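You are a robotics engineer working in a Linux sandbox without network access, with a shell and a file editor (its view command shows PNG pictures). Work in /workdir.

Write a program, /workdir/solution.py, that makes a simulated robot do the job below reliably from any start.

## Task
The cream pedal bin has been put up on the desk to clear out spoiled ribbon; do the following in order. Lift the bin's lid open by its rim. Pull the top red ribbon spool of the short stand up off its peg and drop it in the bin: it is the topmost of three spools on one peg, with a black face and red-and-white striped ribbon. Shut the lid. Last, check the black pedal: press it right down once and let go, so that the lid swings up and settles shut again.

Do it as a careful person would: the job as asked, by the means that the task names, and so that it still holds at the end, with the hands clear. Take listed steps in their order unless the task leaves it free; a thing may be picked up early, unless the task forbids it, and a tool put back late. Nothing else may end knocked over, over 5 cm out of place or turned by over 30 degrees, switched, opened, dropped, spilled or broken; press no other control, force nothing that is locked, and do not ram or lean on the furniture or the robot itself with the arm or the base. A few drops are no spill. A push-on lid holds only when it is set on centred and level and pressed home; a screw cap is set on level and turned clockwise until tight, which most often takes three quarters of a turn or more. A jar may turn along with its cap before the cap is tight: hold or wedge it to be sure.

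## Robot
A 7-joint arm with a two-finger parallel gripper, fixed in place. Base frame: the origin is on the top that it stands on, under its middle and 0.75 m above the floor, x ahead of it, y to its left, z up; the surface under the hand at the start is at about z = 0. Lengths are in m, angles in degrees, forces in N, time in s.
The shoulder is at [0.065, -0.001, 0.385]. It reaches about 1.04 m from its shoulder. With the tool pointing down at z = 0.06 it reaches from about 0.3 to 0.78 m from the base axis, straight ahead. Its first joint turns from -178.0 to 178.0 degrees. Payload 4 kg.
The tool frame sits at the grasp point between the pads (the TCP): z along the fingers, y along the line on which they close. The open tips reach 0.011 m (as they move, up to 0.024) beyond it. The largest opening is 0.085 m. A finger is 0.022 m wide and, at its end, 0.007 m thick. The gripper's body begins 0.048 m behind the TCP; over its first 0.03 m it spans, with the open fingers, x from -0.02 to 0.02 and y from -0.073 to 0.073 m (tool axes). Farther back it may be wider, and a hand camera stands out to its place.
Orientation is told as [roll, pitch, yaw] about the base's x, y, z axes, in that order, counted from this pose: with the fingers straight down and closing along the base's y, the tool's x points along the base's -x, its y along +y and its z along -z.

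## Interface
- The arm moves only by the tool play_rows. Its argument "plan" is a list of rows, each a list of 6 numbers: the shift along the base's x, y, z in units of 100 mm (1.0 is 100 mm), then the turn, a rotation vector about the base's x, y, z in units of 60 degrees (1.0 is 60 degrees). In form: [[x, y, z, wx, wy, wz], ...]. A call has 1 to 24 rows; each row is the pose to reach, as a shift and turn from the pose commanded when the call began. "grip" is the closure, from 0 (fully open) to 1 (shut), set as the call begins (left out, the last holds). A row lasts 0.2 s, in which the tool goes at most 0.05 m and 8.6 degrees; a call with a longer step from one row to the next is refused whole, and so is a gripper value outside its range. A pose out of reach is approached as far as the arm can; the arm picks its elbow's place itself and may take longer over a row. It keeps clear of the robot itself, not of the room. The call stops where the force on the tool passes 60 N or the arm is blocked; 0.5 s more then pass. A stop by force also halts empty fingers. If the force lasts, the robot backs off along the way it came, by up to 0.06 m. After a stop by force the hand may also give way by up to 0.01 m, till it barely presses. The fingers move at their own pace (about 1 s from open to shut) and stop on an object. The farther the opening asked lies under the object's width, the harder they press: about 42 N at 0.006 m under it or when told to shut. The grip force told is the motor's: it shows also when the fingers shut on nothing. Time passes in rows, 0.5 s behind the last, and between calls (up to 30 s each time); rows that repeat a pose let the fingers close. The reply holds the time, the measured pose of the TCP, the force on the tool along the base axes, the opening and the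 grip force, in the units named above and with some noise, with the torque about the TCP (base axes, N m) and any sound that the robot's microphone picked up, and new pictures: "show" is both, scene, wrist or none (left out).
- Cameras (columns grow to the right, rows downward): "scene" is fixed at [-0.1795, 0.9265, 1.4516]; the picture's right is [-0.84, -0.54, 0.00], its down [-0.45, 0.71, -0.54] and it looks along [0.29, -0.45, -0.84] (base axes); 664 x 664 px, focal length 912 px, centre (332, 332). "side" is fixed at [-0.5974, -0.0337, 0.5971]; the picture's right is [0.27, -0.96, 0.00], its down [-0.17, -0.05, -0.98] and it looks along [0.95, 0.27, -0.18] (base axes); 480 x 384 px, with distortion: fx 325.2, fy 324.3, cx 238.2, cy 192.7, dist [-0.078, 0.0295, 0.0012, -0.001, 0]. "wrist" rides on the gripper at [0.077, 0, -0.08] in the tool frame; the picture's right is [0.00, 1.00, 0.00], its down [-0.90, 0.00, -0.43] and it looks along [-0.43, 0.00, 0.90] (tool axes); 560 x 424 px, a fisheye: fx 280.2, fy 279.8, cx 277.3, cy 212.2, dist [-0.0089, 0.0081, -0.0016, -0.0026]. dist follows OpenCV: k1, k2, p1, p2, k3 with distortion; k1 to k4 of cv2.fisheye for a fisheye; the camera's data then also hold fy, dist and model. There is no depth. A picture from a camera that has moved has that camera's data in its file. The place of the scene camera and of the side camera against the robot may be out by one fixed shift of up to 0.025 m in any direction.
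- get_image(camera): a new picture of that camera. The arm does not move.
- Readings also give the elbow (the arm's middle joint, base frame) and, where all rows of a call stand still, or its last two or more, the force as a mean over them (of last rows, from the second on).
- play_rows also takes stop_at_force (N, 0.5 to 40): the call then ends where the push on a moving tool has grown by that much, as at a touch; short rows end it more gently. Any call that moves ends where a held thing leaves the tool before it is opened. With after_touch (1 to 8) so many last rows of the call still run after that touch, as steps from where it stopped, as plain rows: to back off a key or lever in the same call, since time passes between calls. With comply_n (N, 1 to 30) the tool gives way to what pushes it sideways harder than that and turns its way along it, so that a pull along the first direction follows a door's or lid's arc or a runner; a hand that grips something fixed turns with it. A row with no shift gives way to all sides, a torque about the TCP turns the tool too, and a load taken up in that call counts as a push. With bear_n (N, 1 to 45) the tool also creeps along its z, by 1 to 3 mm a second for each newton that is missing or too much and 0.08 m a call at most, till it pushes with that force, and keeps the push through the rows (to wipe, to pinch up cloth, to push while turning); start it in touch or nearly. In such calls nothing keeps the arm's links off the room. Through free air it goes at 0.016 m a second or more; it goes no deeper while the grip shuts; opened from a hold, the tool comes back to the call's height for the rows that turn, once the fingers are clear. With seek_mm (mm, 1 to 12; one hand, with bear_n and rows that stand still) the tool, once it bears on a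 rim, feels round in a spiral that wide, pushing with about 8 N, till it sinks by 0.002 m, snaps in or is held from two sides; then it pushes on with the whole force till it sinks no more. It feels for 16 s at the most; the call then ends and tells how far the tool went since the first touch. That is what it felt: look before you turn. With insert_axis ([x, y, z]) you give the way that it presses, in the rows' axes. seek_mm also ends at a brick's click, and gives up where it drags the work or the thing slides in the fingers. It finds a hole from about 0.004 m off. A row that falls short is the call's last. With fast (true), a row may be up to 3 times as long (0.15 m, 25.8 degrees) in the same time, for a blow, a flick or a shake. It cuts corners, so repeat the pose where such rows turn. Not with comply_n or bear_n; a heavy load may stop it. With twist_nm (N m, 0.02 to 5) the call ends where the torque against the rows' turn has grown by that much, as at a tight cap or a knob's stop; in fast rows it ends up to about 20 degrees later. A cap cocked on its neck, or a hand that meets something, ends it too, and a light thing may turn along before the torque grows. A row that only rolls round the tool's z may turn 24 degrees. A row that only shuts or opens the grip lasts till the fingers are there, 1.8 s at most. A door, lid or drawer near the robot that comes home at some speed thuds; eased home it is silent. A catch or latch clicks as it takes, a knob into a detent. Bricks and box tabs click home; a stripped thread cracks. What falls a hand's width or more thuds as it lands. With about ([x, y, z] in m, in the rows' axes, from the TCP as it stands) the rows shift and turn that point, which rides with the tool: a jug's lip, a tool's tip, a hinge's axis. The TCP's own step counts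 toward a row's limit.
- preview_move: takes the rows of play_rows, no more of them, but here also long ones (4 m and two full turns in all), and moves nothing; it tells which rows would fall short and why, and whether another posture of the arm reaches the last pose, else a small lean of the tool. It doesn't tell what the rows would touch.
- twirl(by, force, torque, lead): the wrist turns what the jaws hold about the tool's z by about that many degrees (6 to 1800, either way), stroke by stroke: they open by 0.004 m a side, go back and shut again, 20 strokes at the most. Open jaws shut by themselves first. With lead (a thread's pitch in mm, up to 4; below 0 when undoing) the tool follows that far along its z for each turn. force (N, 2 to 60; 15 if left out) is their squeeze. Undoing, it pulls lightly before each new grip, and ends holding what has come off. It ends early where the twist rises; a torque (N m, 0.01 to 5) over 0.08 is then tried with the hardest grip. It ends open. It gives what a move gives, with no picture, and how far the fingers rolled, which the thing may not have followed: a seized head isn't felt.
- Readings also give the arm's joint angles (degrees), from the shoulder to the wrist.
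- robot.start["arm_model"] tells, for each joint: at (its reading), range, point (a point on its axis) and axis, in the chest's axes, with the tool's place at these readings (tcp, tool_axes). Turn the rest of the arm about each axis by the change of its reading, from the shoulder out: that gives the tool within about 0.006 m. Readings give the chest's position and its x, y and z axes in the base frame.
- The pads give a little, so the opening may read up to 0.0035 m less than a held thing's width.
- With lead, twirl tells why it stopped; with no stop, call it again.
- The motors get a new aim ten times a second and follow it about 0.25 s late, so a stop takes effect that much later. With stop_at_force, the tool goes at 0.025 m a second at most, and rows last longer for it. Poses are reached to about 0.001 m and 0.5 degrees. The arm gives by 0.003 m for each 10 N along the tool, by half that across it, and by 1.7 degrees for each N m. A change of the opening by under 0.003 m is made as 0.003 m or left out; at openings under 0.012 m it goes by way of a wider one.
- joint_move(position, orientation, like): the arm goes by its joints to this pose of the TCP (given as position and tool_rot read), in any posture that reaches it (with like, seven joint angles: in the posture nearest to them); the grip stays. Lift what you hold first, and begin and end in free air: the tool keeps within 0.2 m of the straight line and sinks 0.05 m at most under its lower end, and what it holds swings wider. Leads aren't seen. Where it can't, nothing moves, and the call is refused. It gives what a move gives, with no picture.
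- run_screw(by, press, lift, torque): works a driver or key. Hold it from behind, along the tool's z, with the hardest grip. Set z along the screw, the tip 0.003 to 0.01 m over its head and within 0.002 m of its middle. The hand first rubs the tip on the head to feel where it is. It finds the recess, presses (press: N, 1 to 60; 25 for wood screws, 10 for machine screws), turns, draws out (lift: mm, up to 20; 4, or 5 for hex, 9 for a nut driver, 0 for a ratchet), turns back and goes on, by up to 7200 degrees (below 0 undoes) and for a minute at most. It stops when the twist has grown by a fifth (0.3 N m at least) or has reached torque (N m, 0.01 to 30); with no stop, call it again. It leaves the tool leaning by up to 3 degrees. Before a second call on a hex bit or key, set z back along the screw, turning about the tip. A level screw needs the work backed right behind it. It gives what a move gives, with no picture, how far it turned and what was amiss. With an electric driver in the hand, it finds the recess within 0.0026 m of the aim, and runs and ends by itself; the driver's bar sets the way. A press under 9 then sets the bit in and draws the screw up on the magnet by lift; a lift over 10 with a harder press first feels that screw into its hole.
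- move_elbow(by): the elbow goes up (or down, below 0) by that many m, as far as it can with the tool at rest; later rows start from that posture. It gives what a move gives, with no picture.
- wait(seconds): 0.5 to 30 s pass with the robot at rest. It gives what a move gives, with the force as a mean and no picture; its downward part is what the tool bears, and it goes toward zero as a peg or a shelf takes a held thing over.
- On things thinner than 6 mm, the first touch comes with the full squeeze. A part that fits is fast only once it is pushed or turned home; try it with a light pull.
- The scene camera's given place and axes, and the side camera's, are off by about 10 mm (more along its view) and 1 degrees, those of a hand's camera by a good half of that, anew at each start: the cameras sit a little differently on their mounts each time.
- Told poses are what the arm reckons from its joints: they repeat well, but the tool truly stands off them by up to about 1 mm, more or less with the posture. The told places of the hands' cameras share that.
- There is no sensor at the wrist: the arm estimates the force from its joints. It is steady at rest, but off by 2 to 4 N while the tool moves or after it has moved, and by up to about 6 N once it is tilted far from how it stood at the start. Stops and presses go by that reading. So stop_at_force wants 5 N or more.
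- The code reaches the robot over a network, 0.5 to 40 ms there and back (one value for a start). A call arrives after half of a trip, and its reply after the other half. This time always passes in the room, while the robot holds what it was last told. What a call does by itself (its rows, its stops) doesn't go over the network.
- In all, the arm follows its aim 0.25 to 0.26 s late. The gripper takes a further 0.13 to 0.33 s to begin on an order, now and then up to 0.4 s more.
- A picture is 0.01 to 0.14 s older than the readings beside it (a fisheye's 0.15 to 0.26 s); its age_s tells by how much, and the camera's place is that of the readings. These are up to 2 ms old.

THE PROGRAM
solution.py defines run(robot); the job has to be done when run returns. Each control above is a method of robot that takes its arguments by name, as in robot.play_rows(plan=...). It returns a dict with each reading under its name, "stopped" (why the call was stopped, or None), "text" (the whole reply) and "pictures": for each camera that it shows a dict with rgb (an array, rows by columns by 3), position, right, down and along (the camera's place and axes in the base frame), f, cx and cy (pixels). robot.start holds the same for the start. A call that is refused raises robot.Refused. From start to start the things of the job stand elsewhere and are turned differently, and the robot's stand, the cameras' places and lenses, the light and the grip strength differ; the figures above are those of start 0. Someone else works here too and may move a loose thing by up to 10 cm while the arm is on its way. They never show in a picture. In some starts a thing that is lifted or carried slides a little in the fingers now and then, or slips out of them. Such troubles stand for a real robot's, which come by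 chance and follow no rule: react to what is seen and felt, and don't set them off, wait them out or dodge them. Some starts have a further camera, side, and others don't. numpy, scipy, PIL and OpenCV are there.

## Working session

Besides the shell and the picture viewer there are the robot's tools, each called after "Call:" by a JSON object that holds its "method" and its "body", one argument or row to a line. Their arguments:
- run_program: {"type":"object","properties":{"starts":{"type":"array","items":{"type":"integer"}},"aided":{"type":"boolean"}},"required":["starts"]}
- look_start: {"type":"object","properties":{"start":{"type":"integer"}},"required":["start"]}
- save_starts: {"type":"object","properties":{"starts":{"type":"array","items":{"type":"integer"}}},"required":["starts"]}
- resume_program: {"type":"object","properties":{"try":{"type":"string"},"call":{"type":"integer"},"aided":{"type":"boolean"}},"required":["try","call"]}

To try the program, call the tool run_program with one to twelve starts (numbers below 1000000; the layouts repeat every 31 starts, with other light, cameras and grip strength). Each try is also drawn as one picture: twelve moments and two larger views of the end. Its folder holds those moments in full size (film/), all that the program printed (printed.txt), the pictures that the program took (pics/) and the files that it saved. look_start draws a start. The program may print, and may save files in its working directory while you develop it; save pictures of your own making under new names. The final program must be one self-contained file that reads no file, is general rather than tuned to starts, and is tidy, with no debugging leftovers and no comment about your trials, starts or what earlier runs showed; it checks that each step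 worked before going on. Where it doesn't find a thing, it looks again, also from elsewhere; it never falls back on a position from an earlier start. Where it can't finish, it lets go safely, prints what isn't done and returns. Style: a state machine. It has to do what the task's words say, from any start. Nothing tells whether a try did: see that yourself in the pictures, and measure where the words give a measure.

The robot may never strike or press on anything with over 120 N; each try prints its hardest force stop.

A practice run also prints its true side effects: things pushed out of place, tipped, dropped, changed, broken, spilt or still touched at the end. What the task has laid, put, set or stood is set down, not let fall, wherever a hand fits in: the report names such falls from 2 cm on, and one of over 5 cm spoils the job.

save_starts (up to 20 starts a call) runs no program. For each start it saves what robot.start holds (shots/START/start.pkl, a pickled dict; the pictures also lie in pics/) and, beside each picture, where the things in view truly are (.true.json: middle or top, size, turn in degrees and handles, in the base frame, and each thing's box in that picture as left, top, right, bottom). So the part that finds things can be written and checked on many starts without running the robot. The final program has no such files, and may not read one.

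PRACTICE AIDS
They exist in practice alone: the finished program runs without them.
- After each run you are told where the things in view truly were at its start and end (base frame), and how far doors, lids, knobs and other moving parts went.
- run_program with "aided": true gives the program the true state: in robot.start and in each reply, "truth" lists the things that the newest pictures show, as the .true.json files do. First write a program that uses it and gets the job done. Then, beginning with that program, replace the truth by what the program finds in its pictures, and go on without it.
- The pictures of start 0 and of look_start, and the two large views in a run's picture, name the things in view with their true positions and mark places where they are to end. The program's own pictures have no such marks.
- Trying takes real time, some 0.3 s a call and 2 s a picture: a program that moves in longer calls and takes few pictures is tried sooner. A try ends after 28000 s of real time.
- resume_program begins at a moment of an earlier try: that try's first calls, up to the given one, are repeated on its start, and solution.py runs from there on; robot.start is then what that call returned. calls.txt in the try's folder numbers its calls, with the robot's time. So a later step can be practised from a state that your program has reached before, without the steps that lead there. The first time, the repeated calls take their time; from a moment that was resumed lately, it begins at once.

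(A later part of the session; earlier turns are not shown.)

```bash
cd /workdir; cat f/d_arm.py f/e_ways.py
```

```text
# ---------------------------------------------------------------- the arm and what it must keep off

# Balls that cover the links: (from joint, to joint, share of the way, radius).
LINK_BALLS = np.array([
    (1, 3, 0.4, 0.055), (1, 3, 0.6, 0.06), (1, 3, 0.8, 0.068), (1, 3, 1.0, 0.075),
    (3, 5, 0.22, 0.065), (3, 5, 0.42, 0.05), (3, 5, 0.62, 0.045), (3, 5, 0.82, 0.055), (3, 5, 1.0, 0.06),
    (5, 6, 0.3, 0.055), (5, 6, 0.6, 0.045), (5, 6, 0.85, 0.042)])
# Balls that cover the hand, in the tool frame: (x, y, z, radius).
HAND_BALLS = np.array([
    (0, 0, -0.135, 0.042), (0, 0, -0.1, 0.042), (0, 0, -0.07, 0.024), (-0.04, 0, -0.1, 0.03),
    (0.09, 0, -0.095, 0.026), (0.06, 0, -0.11, 0.02), (0.06, 0.025, -0.155, 0.028), (0.06, -0.025, -0.155, 0.028)])
# Balls that cover one shut finger, and the share of the half opening by which each moves out.
FINGER_BALLS = np.array([(0, 0.04, -0.075, 0.025), (0, 0.025, -0.045, 0.022), (0, 0.012, -0.018, 0.016),
                         (0, 0.003, 0.003, 0.011)])
FINGER_SPREAD = np.array([0.3, 0.65, 1.0, 1.0])
SPOOL_BALL = np.array([0, 0, 0.008, SPOOL_RADIUS + 0.003])
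JOINT_WEIGHTS = np.array([1.2, 1.2, 1.0, 1.0, 0.8, 0.8, 0.4])


def hand_balls(gap, fingertips=True, laden=False):
    finger = FINGER_BALLS.copy()
    finger[:, 1] += FINGER_SPREAD * gap / 2
    finger = finger if fingertips else finger[:2]
    return np.vstack([HAND_BALLS, finger, finger * [1, -1, 1, 1]] + laden * [SPOOL_BALL])


class Arm:
    """Kinematics for many postures at once."""

    def __init__(self, start):
        model, chest = start["arm_model"], np.array(start["chest position"])
        self.rest = np.radians(model["at"])
        self.low, self.high = np.radians(model["range"]).T
        self.points = np.array(model["point"]) + chest
        self.axes = unit(model["axis"])
        self.tool = placed(np.array(model["tcp"]) + chest,
                           Rotation.from_matrix(np.array(model["tool_axes"]).T).as_matrix())
        self.foot = self.points[0] * [1, 1, 0]

    def forward(self, q):
        """Tool poses, and a point on each joint's axis with its direction."""
        link = np.tile(np.eye(4), (len(q), 1, 1))
        step = link.copy()
        points, axes = np.empty((2, len(q), 7, 3))
        for j, (point, axis) in enumerate(zip(self.points, self.axes)):
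            points[:, j] = link[:, :3, :3] @ point + link[:, :3, 3]
            axes[:, j] = link[:, :3, :3] @ axis
            angle = (q[:, j] - self.rest[j])[:, None, None]
            cross = np.cross(np.eye(3), axis)
            step[:, :3, :3] = np.eye(3) + np.sin(angle) * cross + (1 - np.cos(angle)) * (cross @ cross)
            step[:, :3, 3] = point - step[:, :3, :3] @ point
            link = link @ step
        return link @ self.tool, points, axes

    def solve(self, q, goals, rounds, damping=1e-4):
        """Goes from q to the goal poses by the least joint motion, as the arm does; tells which were reached."""
        for k in range(rounds + 1):
            tool, points, axes = self.forward(q)
            spin = goals[..., :3, :3] @ tool[:, :3, :3].transpose(0, 2, 1)
            sine = (spin[:, [2, 0, 1], [1, 2, 0]] - spin[:, [1, 2, 0], [2, 0, 1]]) / 2
            angle = np.arctan2(np.linalg.norm(sine, axis=1), (np.trace(spin, axis1=1, axis2=2) - 1) / 2)
            error = np.hstack([goals[..., :3, 3] - tool[:, :3, 3], unit(sine) * angle[:, None]])
            if k == rounds:
                return q, np.linalg.norm(error, axis=1) < 0.002
            jacobian = np.concatenate([np.cross(axes, tool[:, None, :3, 3] - points), axes], axis=2)
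            square = jacobian.transpose(0, 2, 1) @ jacobian + damping * np.eye(6)
            move = (jacobian @ np.linalg.solve(square, error[..., None]))[..., 0]
            q = q + move / np.maximum(1, np.abs(move).max(1, keepdims=True) / 0.7)

    def slack(self, q):
        """Degrees to the nearest joint stop, or to a stretched elbow."""
        return np.degrees(np.minimum(np.minimum(q - self.low, self.high - q).min(-1), q[..., 3] - np.radians(12)))

    def in_the_way(self, camera, q, tool, hand):
        """Rows of centre and radius for the balls that may hide things from this camera."""
        if camera == "wrist":
            fingers = hand[len(HAND_BALLS):]
            return np.column_stack([carried(tool, fingers[:, :3]), fingers[:, 3]])
        centres, radii = self.balls(q[None], hand)
        return np.column_stack([centres[0], radii])

    def balls(self, q, hand):
        """Centres and radii of the balls that cover the links and the hand."""
        tool, points, _ = self.forward(q)
        a, b = points[:, LINK_BALLS[:, 0].astype(int)], points[:, LINK_BALLS[:, 1].astype(int)]
        on_links = a + LINK_BALLS[:, 2, None] * (b - a)
        on_hand = hand[:, :3] @ tool[:, :3, :3].transpose(0, 2, 1) + tool[:, None, :3, 3]
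        return np.concatenate([on_links, on_hand], axis=1), np.concatenate([LINK_BALLS[:, 3], hand[:, 3]])


def rating(gap, least, ample):
    """0 where the gap is the least that will do, 1 where it is ample."""
    return (gap - least) / (ample - least)


class Room:
    """The desk, the robot's own stand, the bin and the clutter that has been seen."""

    CELL = 0.008
    CORNER = np.array([-0.5, -1.0, 0.0])
    SHAPE = (200, 260, 80)
    COLUMN = 0.13

    def __init__(self, arm):
        self.arm = arm
        self.bin = None
        self.lid_angle = 0.0
        self.laden = False
        self.field = None
        # Upright cylinders within which the arm may be swung: (middle, radius, floor).
        self.airspace = {"robot": (np.zeros(3), 0.55, 0.44)}

    def set_bin(self, bin_, lid_angle):
        """Till the clutter has been mapped, the arm keeps high over the bin."""
        self.bin, self.lid_angle = bin_, lid_angle
        self.airspace["bin"] = (bin_.centre, 0.45, 0.42) if self.field is None else (bin_.centre, 0.52, 0.24)

    def set_clutter(self, points):
        """Takes each seen point for the top of a column of something solid."""
        cells = np.round((points - self.CORNER) / self.CELL).astype(int)
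        cells = cells[np.all((cells >= 0) & (cells < self.SHAPE), axis=1)]
        free = np.ones(self.SHAPE, bool)
        for down in range(int(self.COLUMN / self.CELL)):
            free[cells[:, 0], cells[:, 1], np.maximum(cells[:, 2] - down, 0)] = False
        free[..., 0] = False
        self.field = ndimage.distance_transform_edt(free, sampling=self.CELL).astype(np.float32)
        self.set_bin(self.bin, self.lid_angle)

    def clutter_distance(self, points):
        if self.field is None:
            return points[..., 2]
        cells = np.moveaxis((points - self.CORNER) / self.CELL, -1, 0)
        return ndimage.map_coordinates(self.field, cells, order=1, mode="nearest")

    def stand_distance(self, points):
        return np.minimum(box_distance(points, [-0.12, -0.14, 0.0], [0.13, 0.23, 0.1]),
                          cylinder_distance(points - self.arm.foot, 0.07, 0.0, 0.45))

    def own_gap(self, centres, radii):
        """The least gap to the camera mast, and from the wrist and hand to the stand and the upper arm."""
        mast = np.minimum(cylinder_distance(centres - MAST, 0.03, 0.0, 0.8),
                          cylinder_distance(centres - MAST - 0.025 * X, 0.075, 0.77, 0.93)) - radii
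        stand = self.stand_distance(centres[:, 8:]) - radii[8:]
        upper_arm = np.linalg.norm(centres[:, 11:, None] - centres[:, None, :3], axis=-1).min(-1) - 0.06 - radii[11:]
        return np.minimum.reduce([mast.min(1), stand.min(1), upper_arm.min(1)])

    def bin_gap(self, centres, radii, lid_angles, tab=True):
        if self.bin is None:
            return np.ones(len(centres))
        gaps = [self.bin.lid_distance(centres, angle, tab) for angle in lid_angles]
        return (np.minimum.reduce(gaps + [self.bin.body_distance(centres)]) - radii).min(1)

    def work_rating(self, q, hand, lid_angles, to_bin, to_clutter, tab=True):
        """Rates postures at close quarters: the hand may come as near as (least, ample) to bin and clutter."""
        centres, radii = self.arm.balls(q, hand)
        links, rest = slice(0, 10), slice(10, None)
        clutter = self.clutter_distance(centres) - radii
        return np.minimum.reduce([
            rating(self.arm.slack(q), 4, 16), rating(self.own_gap(centres, radii), 0.012, 0.045),
            rating(self.bin_gap(centres[:, links], radii[links], lid_angles), 0.012, 0.045),
            rating(self.bin_gap(centres[:, rest], radii[rest], lid_angles, tab), *to_bin),
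            rating(clutter[:, links].min(1), 0.015, 0.05), rating(clutter[:, rest].min(1), *to_clutter)])

    def travel_rating(self, q, hand):
        """Rates postures that are swung through: within the airspace and well clear of everything."""
        centres, radii = self.arm.balls(q, hand)
        gaps = [self.own_gap(centres, radii) - 0.015, self.bin_gap(centres, radii, [self.lid_angle]) - 0.022,
                (self.clutter_distance(centres) - radii).min(1) - 0.03, (self.arm.slack(q) - 2) * 0.003]
        centres, radii = centres[:, 3:], radii[3:]
        inside = [np.minimum(reach - np.linalg.norm((centres - middle)[..., :2], axis=-1),
                             centres[..., 2] - radii - floor) for middle, reach, floor in self.airspace.values()]
        return np.minimum.reduce(gaps + [np.max(inside, axis=0).min(1)]) / 0.02


def joint_travel(route):
    return np.linalg.norm(np.diff(route, axis=0) * JOINT_WEIGHTS, axis=1).sum()


class Planner:
    """Chooses among the ways of doing a step, and finds free paths between postures."""

    LINES, OFFSPRING = 40, 16

    def __init__(self, room):
        self.room, self.arm = room, room.arm
        self.random = np.random.default_rng(0)

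    def free(self, a, b, hand, steps):
        """Tells which of the straight joint moves from a to b are no worse than their ends, or nearly clear."""
        q = a[:, None] + np.linspace(0, 1, steps)[:, None] * (b - a)[:, None]
        ratings = self.room.travel_rating(q.reshape(-1, 7), hand).reshape(-1, steps)
        return ratings.min(1) > ratings[:, [0, -1]].min(1).clip(max=0) - 0.15

    def routes(self, start, goals, hand, samples):
        """For each goal the postures to pass on the way from start, over a random roadmap; or None."""
        share, spread = self.random.uniform([0, 0.1], [1, 0.9], (6 * samples, 2)).T[..., None]
        nodes = start + share * (self.random.choice(goals, len(share)) - start)
        nodes += spread * self.random.normal(size=nodes.shape)
        nodes = np.vstack([start, goals, nodes[self.room.travel_rating(nodes, hand) > 0.3][:samples]])
        apart = np.linalg.norm((nodes[:, None] - nodes) * JOINT_WEIGHTS, axis=-1)
        linked = np.argsort(np.argsort(apart)) < 12
        linked[:len(goals) + 1] = np.argsort(np.argsort(apart[:len(goals) + 1])) < 60
        i, j = np.nonzero(np.triu(linked | linked.T, 1))
        lengths = np.zeros_like(apart)
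        lengths[i, j] = (apart[i, j] + 0.05) * self.free(nodes[i], nodes[j], hand, 12)
        _, before = dijkstra(lengths, directed=False, indices=0, return_predecessors=True)
        for goal in range(1, len(goals) + 1):
            path = [goal]
            while before[path[-1]] >= 0:
                path.append(before[path[-1]])
            yield self.straightened(start, nodes[path[::-1]], hand)

    def straightened(self, start, path, hand):
        """Leaves out the postures of a path that can be passed by; None if the path is not free."""
        route = [start]
        while len(path):
            free = np.flatnonzero(self.free(np.broadcast_to(route[-1], path.shape), path, hand, 50))
            if not len(free):
                return None
            route.append(path[free[-1]])
            path = path[free[-1] + 1:]
        return route

    def trace(self, way, choices, guesses):
        """Follows the paths both ways from their key pose. Gives the postures and each path's worst rating."""
        poses = way.poses(*choices.T)
        track = np.repeat(guesses[None], len(poses), axis=0)
        worst = np.full(len(choices), np.inf)
        for k in [*range(way.key, len(poses)), *range(way.key - 1, -1, -1)]:
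            alive = np.flatnonzero(worst > -2)
            last = track[k - np.sign(k - way.key), alive]
            q, reached = self.arm.solve(last, poses[k][alive], 5 if k == way.key else 3)
            if k != way.key:
                reached &= np.abs(q - last).max(1) < np.radians(30)
            track[k, alive] = q
            worst[alive] = np.where(reached, np.minimum(worst[alive], way.rating(q, k)), -9)
        return track, worst

    def candidates(self, way, now, effort):
        """The best few (score, worst rating, choice, first posture) of a way: drawn at random, then improved."""
        low, high = np.array(way.spans, float).T
        choices = self.random.uniform(low, high, (effort * way.draws, len(low)))
        q = self.random.uniform(self.arm.low, self.arm.high, (len(choices), 7))
        q[::3] = now + self.random.normal(0, 0.6, q[::3].shape)
        q[1::3, :4] = self.random.normal([0.4, 0.4, 0.0, 1.5], 0.5, q[1::3, :4].shape)
        q, _ = self.arm.solve(q, way.poses(*choices.T)[way.key], 9, 3e-3)
        q = (q + np.pi) % (2 * np.pi) - np.pi
        for spread in (0.08, 0.05, 0.03, 0.015, None):
            track, worst = self.trace(way, choices, q)
            score = np.minimum(worst, 0.5 + worst / 2).clip(max=1) - way.cost(*choices.T)
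            score -= way.strain(track[0], now)
            if len(score) == effort * way.draws:
                best = np.argsort(-score)[:self.LINES]
            else:
                best = score.reshape(self.LINES, -1).argmax(1) + self.OFFSPRING * np.arange(self.LINES)
            if spread is None:
                return [(score[i], worst[i], choices[i], track[0, i]) for i in best]
            noise = self.random.normal(0, spread, (self.LINES, self.OFFSPRING, len(low) + 7))
            noise[:, 0] = 0
            choices = (choices[best, None] + noise[..., 7:] * (high - low)).clip(low, high).reshape(-1, len(low))
            q = (track[way.key, best, None] + 3 * noise[..., :7]).reshape(-1, 7)

    def choose(self, ways, now):
        """The best of these ways: the way, its choice, and the route to the posture that it starts in."""
        for effort in (1, 3):
            found = [(*each, way) for way in ways for each in self.candidates(way, now, effort) if each[1] > 0]
            short_list = []
            for each in sorted(found, key=lambda each: -each[0]):
                if all(np.abs(each[3] - other[3]).max() > 0.4 for other in short_list):
                    short_list.append(each)
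            if not short_list:
                continue
            scores, worsts, choices, goals, owners = zip(*short_list[:10])
            hand = max(owners, key=lambda way: way.gap).hand
            routes = [self.straightened(now, goals[0][None], hand)]
            if routes[0] is None:
                routes = list(self.routes(now, np.array(goals), hand, 400 * effort))
            offers = [(scores[k] - owners[k].laziness * (joint_travel(route) - joint_travel([now, goals[k]])), k)
                      for k, route in enumerate(routes) if route is not None]
            if offers:
                k = max(offers)[1]
                self.worst = worsts[k]
                return owners[k], choices[k], routes[k][1:]
        raise NoWay("the arm finds no clear way to " + ways[0].purpose)


# ---------------------------------------------------------------- ways of doing each step

CAMERA_ON_TOOL = frame([0.077, 0.0, -0.08], [-0.43, 0.0, 0.9], Y)


class Way:
    """A family of tool paths: poses() gives one for each choice of numbers within spans.

    A path starts where the arm may be swung to; its key pose is the one that is hardest to reach.
    """

    draws, key, laziness, gap = 5000, 0, 0.04, MAX_GAP

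    def __init__(self, room):
        self.room = room
        self.hand = hand_balls(self.gap, laden=room.laden)

    def cost(self, *choice):
        return 0.0

    def strain(self, q, now):
        """The cost of starting in the postures q: far from now, or with the upper arm or the wrist turned over."""
        return self.laziness * (np.linalg.norm((q - now) * JOINT_WEIGHTS, axis=1) + 1.2 * np.abs(q[:, 2]) + (q[:, 5] < 0))

    def rating(self, q, k):
        return self.room.travel_rating(q, self.hand) if k == 0 else self.work_rating(q, k)


class LookWay(Way):
    """The hand's camera about at eye, with the target in view, and the last joint near roll if that is given."""

    purpose, draws, laziness = "a place to look from", 700, 0.3
    spans = [(-360, 360), (-18, 2), (-15, 15), (-0.12, 0.12), (-0.12, 0.12), (-0.03, 0.1)]

    def __init__(self, room, eye, target, roll=None):
        super().__init__(room)
        self.eye = eye - heading(bearing(eye)) * max(0.0, np.hypot(*eye[:2]) - 0.66)
        self.target, self.roll = target, roll

    def poses(self, towards, nod, pan, *offset):
        eye = self.eye + vector(*offset)
        camera = frame(eye, self.target - eye, heading(towards + 90)) @ turned(X, nod) @ turned(Y, pan)
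        return [camera @ np.linalg.inv(CAMERA_ON_TOOL)]

    def cost(self, towards, nod, pan, *offset):
        return 12 * np.linalg.norm(offset, axis=0) + 0.01 * np.hypot(nod + 8, pan)

    def strain(self, q, now):
        return super().strain(q, now) + (0.0 if self.roll is None else 0.8 * np.abs(q[:, 6] - self.roll))


class LidWay(Way):
    """To the tab on the lid's rim, round with the lid till it is open or shut, and away again."""

    purpose, key = "the lid's rim", 2

    def __init__(self, room, opening, side):
        super().__init__(room)
        start, end = room.lid_angle, self.widest if opening else 0.0
        self.angles = [start, start, *np.linspace(start, end, 11), end, end]
        self.side = side

    def held(self, angle, *choice):
        return self.room.bin.lid_pose(angle) @ self.grip(angle / LID_STOP, *choice)

    def way_out(self, held):
        return [held @ placed(self.beside), held @ placed(self.clear)]

    def poses(self, *choice):
        arc = [self.held(angle, *choice) for angle in self.angles[2:-2]]
        return [*self.way_out(arc[0])[::-1], *arc, *self.way_out(arc[-1])]

    def work_rating(self, q, k):
        return self.room.work_rating(q, hand_balls(self.gap, False), [self.angles[k]], (-0.002, 0.008),
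                                     (0.012, 0.04), tab=False)


class LidByFaces(LidWay):
    """From one side, a finger on either face of the tab. They leave it some play, so the hand may be aslant."""

    gap, draws, widest = 0.04, 6000, LID_STOP - 1.5
    spans = [(70, 98), (-28, 28), (-28, 28)]
    beside, clear = [0.004, 0.0, -0.05], [0.035, 0.0, -0.075]

    def grip(self, share, swing, dip_shut, dip_open):
        level = frame([LID_RADIUS + 0.004, self.side * 0.017, TAB_Z], -heading(self.side * swing), X)
        dip = dip_shut + share * (dip_open - dip_shut)
        return level @ turned(X, self.side * dip) @ placed([0.011, 0.0, -0.005])

    def closed_gap(self, swing, *dips):
        return 0.014 + 0.032 * np.tan(np.radians(np.abs(dips).max()))

    def cost(self, swing, dip_shut, dip_open):
        return 0.01 * np.abs(swing - 88) + 0.005 * (np.abs(dip_shut) + np.abs(dip_open))


class LidByEdges(LidWay):
    """The tab is taken by its two side edges and may turn between the pads."""

    widest = LID_STOP - 5
    spans = [(-15, 90), (-15, 165)]
    beside, clear = [0.0, 0.0, -0.04], [0.0, 0.0, -0.075]

    def grip(self, share, pitch_shut, pitch_open):
        pitch = pitch_shut + share * (pitch_open - pitch_shut)
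        return frame([0.139, 0.0, TAB_Z], -leaning(0, pitch), self.side * leaning(0, pitch + 90)) @ placed(-0.008 * Z)

    def closed_gap(self, *pitches):
        return 2 * TAB_HALF_WIDTH - 0.002

    def cost(self, pitch_shut, pitch_open):
        return 0.25 + 0.002 * np.abs(pitch_open - pitch_shut)


class SpoolWay(Way):
    """From overhead to above the spool, and straight down to it, with the hand leaning by an angle within tilts."""

    purpose, key = "the spool", 8

    def __init__(self, room, face, tilts):
        super().__init__(room)
        self.face, self.least_tilt = face, tilts[0]
        self.spans = [(-360, 360), tilts, (0.02, 0.1), (-0.15, 0.15), (-0.15, 0.15)]

    def poses(self, direction, tilt, back_off, top_x, top_y):
        grip = frame(self.face - 0.007 * Z, -leaning(direction + 180, tilt), -heading(direction)) @ placed(-0.004 * Z)
        above = shifted(grip, (PEG_TOP - SPOOL_TOP + SPOOL_THICKNESS + 0.012) * Z)
        back = shifted(above, 0.05 * Z - back_off[..., None] * heading(direction))
        top = shifted(back, vector(top_x, top_y, 0.29))
        return [top, *between(top, back, 5), above, *between(above, grip, 2)]

    def work_rating(self, q, k):
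        return self.room.work_rating(q, hand_balls(self.gap, laden=k < 6), [self.room.lid_angle], (0.015, 0.04),
                                     (0.0, 0.05) if k < 6 else (-0.01, 0.022))

    def cost(self, direction, tilt, back_off, top_x, top_y):
        """The space on the robot's own side is the best seen, so the hand had better come from there."""
        outwards = (vector(top_x, top_y, 0.0) - back_off[..., None] * heading(direction)) @ unit(self.face * [1, 1, 0])
        return 0.01 * (tilt - self.least_tilt) + 2 * np.maximum(outwards + 0.12, 0)


class DropWay(Way):
    """From over the open bin down to its mouth."""

    purpose, key, laziness, draws = "the bin's mouth", 2, 0.25, 2000
    spans = [(-360, 360), (0, 55), (-180, 180), (-0.03, 0.03), (-0.03, 0.03), (-0.04, 0.04)]

    def poses(self, towards, tilt, roll, x, y, height):
        release = frame(self.room.bin.centre + vector(x, y, BIN_HEIGHT + height), -leaning(towards, tilt),
                        heading(towards + 90)) @ turned(Z, roll)
        top = shifted(release, 0.12 * Z)
        return [top, *between(top, release, 2)]

    def work_rating(self, q, k):
        return self.room.work_rating(q, self.hand, [self.room.lid_angle], (0.01, 0.03), (0.012, 0.04))

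    def cost(self, towards, tilt, roll, x, y, height):
        return 4 * np.hypot(x, y) + 3 * height + 0.004 * tilt


class PedalWay(Way):
    """Down beside the bin till the shut fingertips touch the pedal, and on to the pedal's stop."""

    purpose, key, gap, draws = "the pedal", 7, 0.0, 12000
    spans = [(-130, 130), (8, 68), (-75, 75), (-0.026, 0.026), (-0.05, 0.12), (-0.2, 0.2)]

    def poses(self, towards, tilt, roll, side, top_out, top_side):
        spot = vector(PEDAL_REACH - 0.014 - 0.1 * np.abs(side), side, PEDAL_Z)
        touch = frame(spot, -leaning(towards, tilt), X + 0.01 * Z) @ turned(Z, roll) @ placed(-TIP * Z)
        lowest_corner = 0.011 * np.abs(touch[..., 2, 0]) + 0.007 * np.abs(touch[..., 2, 1])
        touch = shifted(touch, vector(0, 0, lowest_corner))
        near = shifted(touch, 0.035 * Z)
        top = shifted(near, vector(top_out, top_side, 0.22))
        return [self.room.bin.pose @ pose
                for pose in (top, *between(top, near, 5), touch, shifted(touch, -PEDAL_TRAVEL * Z))]

    def work_rating(self, q, k):
        if k < 6:
            return self.room.work_rating(q, self.hand, [0.0], (0.004, 0.02), (0.008, 0.035))
        return self.room.work_rating(q, hand_balls(0.0, False), np.linspace(0, LID_BY_PEDAL + 6, 7), (0.002, 0.018),
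                                     (0.004, 0.025))

    def cost(self, towards, tilt, roll, side, *rest):
        return 0.004 * tilt + 5 * np.abs(side)
```

```bash
cd /workdir; cat f/g_drive.py f/c_spool.py f/c_stereo.py f/y_hook.py f/z_log.py; cat dev_v.py; cat ed.py
```

```text
# ---------------------------------------------------------------- driving the robot

class Driver:
    """Speaks to the robot in poses and postures."""

    def __init__(self, robot, room):
        self.robot, self.reading = robot, robot.start
        self.room, self.arm = room, room.arm
        self.fixes = {"wrist": np.zeros(6), "scene": np.zeros(6)}
        self.trail = []

    @property
    def pose(self):
        axes = Rotation.from_euler("xyz", self.reading["tool_rot"], degrees=True).as_matrix() @ TOOL_DOWN
        return placed(self.reading["position"], axes)

    @property
    def posture(self):
        return np.radians(self.reading["joint angles"])

    @property
    def gap(self):
        return self.reading["finger_gap"]

    @property
    def lift(self):
        """The upward force on the tool."""
        return self.reading["ft_force"][2]

    def wait(self, seconds=0.5):
        self.reading = self.robot.wait(seconds=seconds)

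    def view(self, camera, reply=None):
        picture = (reply or self.robot.get_image(camera=camera))["pictures"][camera]
        hand = hand_balls(self.gap, laden=self.room.laden)
        return View(picture, self.fixes[camera], self.arm.in_the_way(camera, self.posture, self.pose, hand))

    def open_to(self, gap):
        self.reading = self.robot.play_rows(plan=[[0.0] * 6], grip=float(np.clip(1 - gap / MAX_GAP, 0, 1)))

    def follow(self, poses, step=0.035, **options):
        """Moves the tool through these poses, by at most step a row. Tells why it was stopped, if it was."""
        rows = [self.pose]
        for pose in poses:
            length = np.linalg.norm(pose[:3, 3] - rows[-1][:3, 3])
            angle = np.linalg.norm(spin_between(rows[-1], pose))
            rows += between(rows[-1], pose, max(1, int(np.ceil(max(length / step, angle / 6)))))
        for first in range(1, len(rows), 24):
            batch, base = np.array(rows[first:first + 24]), self.pose
            plan = np.hstack([(batch - base)[:, :3, 3] / 0.1, spin_between(base, batch) / 60])
            self.reading = self.robot.play_rows(plan=plan.tolist(), **options)
            if self.reading["stopped"]:
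                return self.reading["stopped"]
        return None

    def advance(self, poses, force=10.0):
        """Feels its way through these poses, and remembers the way back."""
        passed = [self.pose, *poses]
        stopped = self.follow(poses, stop_at_force=force)
        left = np.linalg.norm(passed[-1][:3, 3] - self.pose[:3, 3])
        self.trail += [pose for pose in passed[:-1] if np.linalg.norm(passed[-1][:3, 3] - pose[:3, 3]) > left]
        if stopped:
            raise Setback("the hand was stopped: " + stopped)

    def back_out(self, **options):
        """Goes back the way the hand has advanced. Tells why it was stopped, if it was."""
        trail, self.trail = self.trail[::-1], []
        stopped = self.follow(trail, **options)
        if stopped:
            left = np.linalg.norm(trail[-1][:3, 3] - self.pose[:3, 3])
            self.trail = [pose for pose in trail[::-1] if np.linalg.norm(trail[-1][:3, 3] - pose[:3, 3]) < left]
        return stopped

    def joint_move(self, posture):
        """Tells whether the robot took the order."""
        pose = self.arm.forward(posture[None])[0][0]
        angles = Rotation.from_matrix(pose[:3, :3] @ TOOL_DOWN).as_euler("xyz", degrees=True)
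        try:
            self.reading = self.robot.joint_move(position=pose[:3, 3].tolist(), orientation=angles.tolist(),
                                                 like=np.degrees(posture).tolist())
        except self.robot.Refused:
            return False
        return True

    def swing(self, route):
        """Goes along a route in short joint moves; where one is refused, in shorter ones, or else by rows."""
        start = self.posture
        for goal in route:
            stride, done = 1 / np.ceil(np.abs(goal - start).max() / np.radians(50) + 1e-9), 0.0
            while done < 0.999:
                for share in (min(1.0, done + part * stride) for part in (1.0, 0.7, 0.45, 0.2)):
                    posture = start + share * (goal - start)
                    if self.joint_move(posture):
                        break
                else:
                    self.follow(self.arm.forward(posture[None])[0])
                if self.reading["stopped"]:
                    raise Setback("the arm was stopped on its way: " + self.reading["stopped"])
                done = share
            start = goal


# ---------------------------------------------------------------- seeing the spool

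def disc_scores(view, centres, cell):
    """How well an even, dark, level disc of the spool's size fits at each place of a grid, and where that is in sight."""
    pixels = view.project(centres)
    image = view.read(pixels)

    def ring(radius):
        return [cv2.warpAffine(image, np.float32([[1, 0, -dx], [0, 1, -dy]]), image.shape[1::-1])
                for dx, dy, _ in AROUND[::3] * radius / cell]

    inner = ring(SPOOL_RADIUS - 0.006)
    face = np.mean(inner, axis=0)
    score = sum((np.abs(outside - face).max(-1) / 0.08).clip(0, 1) - (np.abs(inside - face).max(-1) / 0.06).clip(0, 1)
                for inside, outside in zip(inner, ring(SPOOL_RADIUS + 0.005))) / len(inner)
    black = (1 - np.ptp(face, axis=-1) / 0.15).clip(0, 1) * (6 - 8 * face.mean(-1)).clip(0, 1)
    seen = ndimage.minimum_filter(view.sees(pixels), int(SPOOL_RADIUS / cell))
    return score.clip(0, 1) * black * seen, seen


def likely_discs(views, around, reach, cell=0.003):
    """Places at the height of around where a spool's face fits the pictures, the best first."""
    steps = np.arange(-reach, reach, cell)
    centres = around + vector(*np.meshgrid(steps, steps), 0.0)
    scores, seen = np.sum([disc_scores(view, centres, cell) for view in views], axis=0)
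    scores = scores / (seen + 1.5)
    peaks = (scores == ndimage.maximum_filter(scores, 15)) & (scores > 0.04)
    return centres[peaks][np.argsort(-scores[peaks])]


def fit_disc(views, face, height_doubt):
    """Fits the middle of the spool's face to its outline in the pictures. Also gives the share of the outline found."""
    outline = edge(np.eye(4), SPOOL_RADIUS * AROUND, np.cross(Z, AROUND), AROUND, 1)
    height = face[2]
    colours = [np.median(view.read(view.project(face + 0.022 * AROUND)), axis=0) for view in views]
    unlike = [np.abs(view.image - colour).max(-1, keepdims=True).clip(0, 0.1).repeat(3, -1)
              for view, colour in zip(views, colours)]

    def misfit(trial):
        centre, blur = trial[:3], trial[3]
        errors = [weights * (np.sum((view.project(centre + outline[:, :3]) - pixels) * normals, axis=1) - blur)
                  for view, (pixels, normals, weights) in zip(views, found)]
        return np.r_[tamed(np.concatenate(errors), 0.4), (centre[2] - height) / height_doubt, blur]

    for window in (5, 3, 2):
        found = [nearest_edges(view, outline + np.pad(face, (0, 7)), window, image) for view, image in zip(views, unlike)]
        face = least_squares(misfit, [*face, 0.0], x_scale=[0.001, 0.001, 0.001, 0.5]).x[:3]
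    seen = sum(view.sees(view.project(face + outline[:, :3])).sum() for view in views)
    return face, sum((weights > 0.1).sum() for *_, weights in found) / (seen + 10)


def ribbon_redness(views, face):
    """By how much the side under a face is redder than the face itself."""
    redder = []
    for view in views:
        side = SPOOL_RADIUS * heading(bearing(view.eye - face) + np.arange(-40, 41, 10.0))
        ribbon = view.project(face + side - np.linspace(0.005, SPOOL_THICKNESS - 0.003, 8)[:, None, None] * Z)
        if view.sees(ribbon).all() and unit(view.eye - face)[2] < 0.96:
            colour = view.read(ribbon).mean((0, 1)) - view.read(view.project(face + 0.02 * AROUND)).mean(0)
            redder.append(colour[0] - colour[1])
    return np.median(redder) if redder else 0.0


def locate_spool(views, around, reach, height_doubt):
    """The middle of a black face with red ribbon under it, near around and at about its height; or None."""
    for place in likely_discs(views, around, reach)[:6]:
        face, share = fit_disc(views, place, height_doubt)
        note('disc', face.round(4), share, ribbon_redness(views, face))
        if share > 0.65 and abs(face[2] - around[2]) < 0.012 and ribbon_redness(views, face) > 0.03:
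            face[2] = SPOOL_TOP if abs(face[2] - SPOOL_TOP) < 0.01 else max(face[2], SPOOL_THICKNESS)
            return face
    return None

# ---------------------------------------------------------------- the hand's camera against itself

def common_features(views):
    """For pairs of the hand's pictures: the two views and the rays, in their own frames, to features in both."""
    found = []
    for view in views:
        grey = cv2.createCLAHE(2.0, (6, 6)).apply((255 * view.image.mean(-1)).astype(np.uint8))
        spots, looks = cv2.SIFT_create(1200, contrastThreshold=0.015, enable_precise_upscale=True).detectAndCompute(
            grey, view.usable.astype(np.uint8))
        if len(spots) > 1:
            found.append((view, view.own_rays(np.array([spot.pt for spot in spots])), looks))
    pairs = []
    for (a, a_rays, a_looks), (b, b_rays, b_looks) in itertools.combinations(found, 2):
        if 0.03 < np.linalg.norm(a.eye - b.eye) < 0.5:
            matches = [(first.queryIdx, first.trainIdx) for first, second in cv2.BFMatcher().knnMatch(a_looks, b_looks, k=2)
                       if first.distance < 0.72 * second.distance]
            if len(matches) > 8:
                i, j = np.array(matches[::1 + len(matches) // 60]).T
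                pairs.append((a, b, a_rays[i], b_rays[j]))
    return pairs


def ray_misses(pairs):
    """By how many pixels the two rays to each common feature pass each other."""
    misses = [np.zeros(0)]
    for a, b, a_rays, b_rays in pairs:
        a_pose, b_pose = a.pose, b.pose
        base = unit(a_pose[:3, 3] - b_pose[:3, 3])
        a_rays, b_rays = a_rays @ a_pose[:3, :3].T, b_rays @ b_pose[:3, :3].T
        spread = np.sqrt(2 - (a_rays @ base) ** 2 - (b_rays @ base) ** 2)
        misses.append(a.focal[0] * np.sum(np.cross(base, a_rays) * b_rays, axis=1) / spread)
    return np.concatenate(misses)


def calibrate(fix, pairs):
    """Sets the fix of the hand's camera so that the rays to common features meet."""
    def misfit(trial):
        fix[:] = trial
        return np.r_[tamed(ray_misses(pairs), scale), fix / WRIST_DOUBT]

    for scale in (2.0, 0.8, 0.3):
        fix[:] = least_squares(misfit, fix.copy(), x_scale=WRIST_DOUBT, max_nfev=15).x


# ---------------------------------------------------------------- seeing the clutter

class Relief:
    """One of the hand's views at a smaller size: its fine detail, and the range to what each pixel shows."""

    SHRINK, PATCH = 4 / 3, (7, 7)
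    RANGES = 1 / np.linspace(1 / 3.0, 1 / 0.16, 190)

    def __init__(self, view):
        self.view, self.eye = view, view.eye
        self.size = tuple(int(side / self.SHRINK) for side in view.usable.shape[::-1])
        grey = cv2.resize(view.image.mean(-1), self.size, interpolation=cv2.INTER_AREA)
        seen = cv2.erode(cv2.resize(view.usable, self.size, interpolation=cv2.INTER_NEAREST), np.ones((3, 3)))
        detail = (grey - cv2.GaussianBlur(grey, (0, 0), 2.0)) * seen
        self.detail = detail / np.sqrt(cv2.blur(detail ** 2, self.PATCH) + 0.0035 ** 2)
        self.ranges = np.full(grey.shape, np.nan)

    def rays(self, columns, rows):
        """The rays through the middles of the cells of a grid over the picture."""
        cells = np.moveaxis(np.mgrid[:rows, :columns][::-1], 0, -1) + 0.5
        return self.view.own_rays(cells * self.view.usable.shape[::-1] / [columns, rows] - 0.5) @ self.view.pose[:3, :3].T

    def pixels(self, points):
        return ((self.view.project(points) + 0.5) / self.SHRINK - 0.5).astype(np.float32)

    def sweep(self, others):
        """Finds each pixel's range, where one range clearly suits the other pictures best."""
        rays = self.rays(56, 42)
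        scores = np.empty((*self.detail.shape, len(self.RANGES)), np.uint8)
        for k, shell in enumerate(self.RANGES):
            maps = [cv2.resize(other.pixels(self.eye + shell * rays), self.size) for other in others]
            matches = [cv2.blur(self.detail * cv2.remap(other.detail, pixels, None, cv2.INTER_LINEAR), self.PATCH)
                       for other, pixels in zip(others, maps)]
            scores[..., k] = np.minimum(50 * sum(np.maximum(match, 0) ** 2 for match in matches), 255)
        best, peak = scores.argmax(-1), scores.max(-1)
        np.put_along_axis(scores, (best[..., None] + np.arange(-6, 7)).clip(0, len(self.RANGES) - 1), 0, axis=-1)
        self.ranges = np.where((peak >= 35) & (scores.max(-1) < 0.85 * peak), self.RANGES[best], np.nan)

    def points(self):
        found = np.isfinite(self.ranges)
        return self.eye + self.rays(*self.size)[found] * self.ranges[found, None]

    def agrees(self, points):
        columns, rows = np.round(self.pixels(points)).clip(0, np.array(self.size) - 1).astype(int).T
        return np.abs(self.ranges[rows, columns] - np.linalg.norm(points - self.eye, axis=1)) < 0.01


def surface_points(views):
    """Points on the things in these views: those on which three views agree."""
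    reliefs = [Relief(view) for view in views]
    for one in reliefs:
        others = [other for other in reliefs if np.linalg.norm(other.eye - one.eye) > 0.04]
        one.sweep(sorted(others, key=lambda other: np.linalg.norm(other.eye - one.eye))[:5])
    points = np.vstack([one.points() for one in reliefs])
    points = points[(points[:, 2] > 0.015) & (points[:, 2] < 0.62)]
    return points[sum(one.agrees(points) for one in reliefs) >= 3]


def without_strays(points, company):
    """The points that have so many others near them."""
    return points[KDTree(points).query(points, [company])[0][:, 0] < 0.025]


def hooked(robot, note):
    import os
    job = Job(robot); n = int(os.getcwd().split('start')[-1]) if 'start' in os.getcwd() else -1
    kind = {200: 'peg', 201: 'lift', 202: 'carry', 203: 'carry2', 204: 'open_lid', 205: 'drop_spool', 206: 'shut_lid', 207: 'press_pedal', 208: 'giveup'}.get(n)
    note('hook', kind, os.getcwd())
    d = job.driver; fired = []
    def slip():
        fired.append(1); d.open_to(MAX_GAP); d.wait(); d.open_to(0.0); note('SLIP at', d.pose[:3, 3].round(3))
    if kind in ('peg', 'lift'):
        back = d.back_out
        def back_out(**o):
            if o and not fired:
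                k = 1 if kind == 'peg' else 4
                t, d.trail = d.trail[:-k], d.trail[-k:]; back(**o); d.trail = t; slip(); return 'the held thing left the tool'
            return back(**o)
        d.back_out = back_out
    if kind in ('carry', 'carry2'):
        jm = d.joint_move; cnt = []
        def joint_move(p):
            ok = jm(p)
            if job.room.laden and not fired and ok:
                cnt.append(1)
                if len(cnt) == (1 if kind == 'carry' else 2): slip(); d.reading['stopped'] = 'the held thing left the tool'
            return ok
        d.joint_move = joint_move
    if kind in ('open_lid', 'drop_spool', 'shut_lid', 'press_pedal', 'giveup'):
        name = 'drop_spool' if kind == 'giveup' else kind; orig = getattr(job, name)
        def state():
            if kind == 'giveup': return job.give_up
            if not fired:
                fired.append(1); b = job.room.bin; c = b.centre + 0.07 * heading(b.front + 60)
                job.room.set_bin(Bin(*c[:2], b.front + 10), job.room.lid_angle); note('BELIEF moved')
            return orig()
        state.__name__ = name; setattr(job, name, state)
    return job


def run(robot):
    import pickle, time, traceback
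    global note, keep
    t0 = time.time(); kept = {}
    out = open('notes.txt', 'w'); np.set_printoptions(suppress=True)
    def note(*a): print('   #', len(robot.log) - 1, *[round(float(x), 3) if isinstance(x, (float, np.floating)) else [float(y) for y in x] if isinstance(x, list) else x for x in a], file=out, flush=True)
    def keep(k, v): kept[k] = v
    class Logged:
        def __init__(s,r): s.r=r; s.start=r.start; s.Refused=r.Refused; s.log=[('start',None,r.start)]
        def __getattr__(s,n):
            def f(**k):
                try: d=getattr(s.r,n)(**k)
                except s.r.Refused as e: s.log.append((n+' refused',k,{'text':str(e)})); raise
                s.log.append((n,k,d))
                if d.get('heard'): note('heard', d['heard'])
                return d
            return f
    robot = Logged(robot)
    import builtins
    def echo(*a, **k):
        if 'file' in k: return builtins.print(*a, **k)
        builtins.print(*a, file=out, flush=True)
        if len(str(a[0])) > 12: builtins.print(len(robot.log) - 1, *a)
    globals()['print'] = echo
    try: hooked(robot, note).run()
    except Exception: traceback.print_exc(file=__import__('sys').stdout)
    finally:
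        pickle.dump(robot.log, open('log.pkl', 'wb')); pickle.dump(kept, open('kept.pkl', 'wb')); print('   # real', round(time.time() - t0), 'calls', len(robot.log))
import pickle,sys,time,json
def note(*a): pass
exec(''.join(open(f'f/{f}.py').read() for f in ('a_geom','b_view','c_bin','c_spool','c_stereo','d_arm','e_ways')))
from dev_log import load,pics,sheet
from dev_fake import truth_of
def tool_of(d): return placed(d['position'],Rotation.from_euler('xyz',d['tool_rot'],degrees=True).as_matrix()@TOOL_DOWN)
def views_of(run,cam='wrist',fix=None):
    L=load(run); fix=np.zeros(6) if fix is None else fix; V=[]; last=None; ARM=Arm(L[0][2] if 'arm_model' in L[0][2] else pickle.load(open('shots/0/start.pkl','rb')))
    for n,k,d in L:
        if 'position' in d: last=d
        if cam in d.get('pictures',{}): v=View(d['pictures'][cam],fix,ARM.in_the_way(cam,np.radians(last['joint angles']),tool_of(last),hand_balls(last['finger_gap']))); v.reading=last; v.rgb=d['pictures'][cam]['rgb']; V.append(v)
    return V
def start_view(n,cam):
    d=pickle.load(open(f'shots/{n}/start.pkl','rb')); v=View(d['pictures'][cam],np.zeros(6),Arm(d).in_the_way(cam,np.radians(d['joint angles']),tool_of(d),hand_balls(0.085))); v.rgb=d['pictures'][cam]['rgb']; return v
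def true_bin(n):
    T=truth_of(n); return Bin(*T['pedal bin']['centre'][:2],T['pedal bin']['yaw']-90)
def draw(v,sets,centre=None,half=None,size=500,mask=False,rad=1):
    if centre is None: u=v.middle; h=v.image.shape[1]/2
    else: u=v.project(np.array(centre)); h=half*v.focal[0]/np.linalg.norm(v.eye-centre)
    s=size/(2*h); M=np.array([[s,0,size/2-s*u[0]],[0,s,size/2-s*u[1]]])
    im=(255*(v.rgb/255.)**0.7*((0.5+0.5*v.usable[...,None]) if mask else 1)).astype(np.uint8)
    im=cv2.warpAffine(im,M,(size,size),flags=cv2.INTER_CUBIC)
    for P,col in zip(sets,[(0,255,0),(0,128,255),(255,255,0),(255,0,255),(0,255,255)]*3):
        P=np.asarray(P)
        if not len(P): continue
        px=v.project(P) if P.shape[-1]==3 else P
        for p in (px.reshape(-1,2)*s+M[:,2]).clip(-99,9999): cv2.circle(im,(int(round(p[0]*8)),int(round(p[1]*8))),int(8*rad),col,-1,cv2.LINE_AA,3)
    return im
def hmap(P,box=(-0.2,1.0,-0.75,0.95),res=0.002,top=0.45):
    x0,x1,y0,y1=box; H=np.full((int((x1-x0)/res),int((y1-y0)/res)),-1.0)
    i=((x1-P[:,0])/res).astype(int); j=((y1-P[:,1])/res).astype(int); ok=(i>=0)&(i<H.shape[0])&(j>=0)&(j<H.shape[1])
    np.maximum.at(H,(i[ok],j[ok]),P[ok,2]); H=cv2.dilate(H,np.ones((2,2)))
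    im=cv2.applyColorMap((H/top*255).clip(0,255).astype(np.uint8),cv2.COLORMAP_TURBO)[...,::-1].copy(); im[H<-0.5]=0
    return im
def grid(ims,cols,out='/tmp/o.png'):
    ims=list(ims)
    while len(ims)%cols: ims.append(0*ims[0])
    cv2.imwrite(out,np.vstack([np.hstack(ims[i:i+cols]) for i in range(0,len(ims),cols)])[...,::-1])
def true_spool(run):
    L=load(run)
    for n,k,d in L:
        for t in d.get('truth',[]):
            if t['name']=='ribbon spool' and t['centre'][2]>0.065: return np.r_[t['centre'][:2],SPOOL_TOP]
def room_of(run):
    L=load(run); arm=Arm(L[0][2]); room=Room(arm); pl=Planner(room); T={t['name']:t for t in L[0][2].get('truth',[])[::-1]} or truth_of(int(run.split('start')[1])%31)
    room.bin=B=Bin(*T['pedal bin']['centre'][:2],T['pedal bin']['yaw']-90); P=pickle.load(open(f'runs/{run}/kept.pkl','rb'))['cloud']; face=true_spool(run)
    room.set_clutter(P); room.airspace.update(bin=(B.centre,0.52,0.24),spool=(face,0.17,0.44)); return L,arm,room,pl,B,P,face
def survey_views(run,n=14):
    V=views_of(run)[:n]; import re
    m=re.findall(r'# \d+ bin .*\[([^\]]*)\]\n',open(f'runs/{run}/notes.txt').read()); V[0].fix[:]=np.array(m[0].split(),float)/1000; return V
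def indexed_views(run):
    """list of (call, cam, view, truth dict) with the fixes from the notes"""
    import re
    L=load(run); N=open(f'runs/{run}/notes.txt').read(); ARM=Arm(L[0][2])
    fx={'wrist':np.array(re.findall(r'# \d+ bin .*\[([^\]]*)\]\n',N)[0].split(),float)/1000,'scene':np.array(re.findall(r'# \d+ scene \[([^\]]*)\]',N)[0].split(),float)/1000}
    out=[]; T={}
    for i,(n,k,d) in enumerate(L):
        if 'position' in d: last=d
        T={**T,**{t['name']:t for t in d.get('truth',[])[::-1]}}
        if n=='get_image':
            cam=k['camera']; out.append((i,cam,(lambda d=d,cam=cam,last=last: mkview(d,cam,last,fx,ARM)),T))
    return out
def mkview(d,cam,last,fx,ARM):
    v=View(d['pictures'][cam],fx[cam].copy(),ARM.in_the_way(cam,np.radians(last['joint angles']),tool_of(last),hand_balls(last['finger_gap'],laden=last['grasp_force']>10))); v.rgb=d['pictures'][cam]['rgb']; v.reading=last; return v
def tbin(T): return Bin(*T['pedal bin']['centre'][:2],T['pedal bin']['yaw']-90)
def sub(path, a, b, n=1):
    s=open(path).read(); assert s.count(a)>=1, (path,a); assert n is None or s.count(a)==n,(path,a,s.count(a)); open(path,'w').write(s.replace(a,b))
def between(path, a, b, new):
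    s=open(path).read(); i=s.index(a); j=s.index(b,i) if b else len(s); open(path,'w').write(s[:i]+new+s[j:])
h='f/h_job.py'
```

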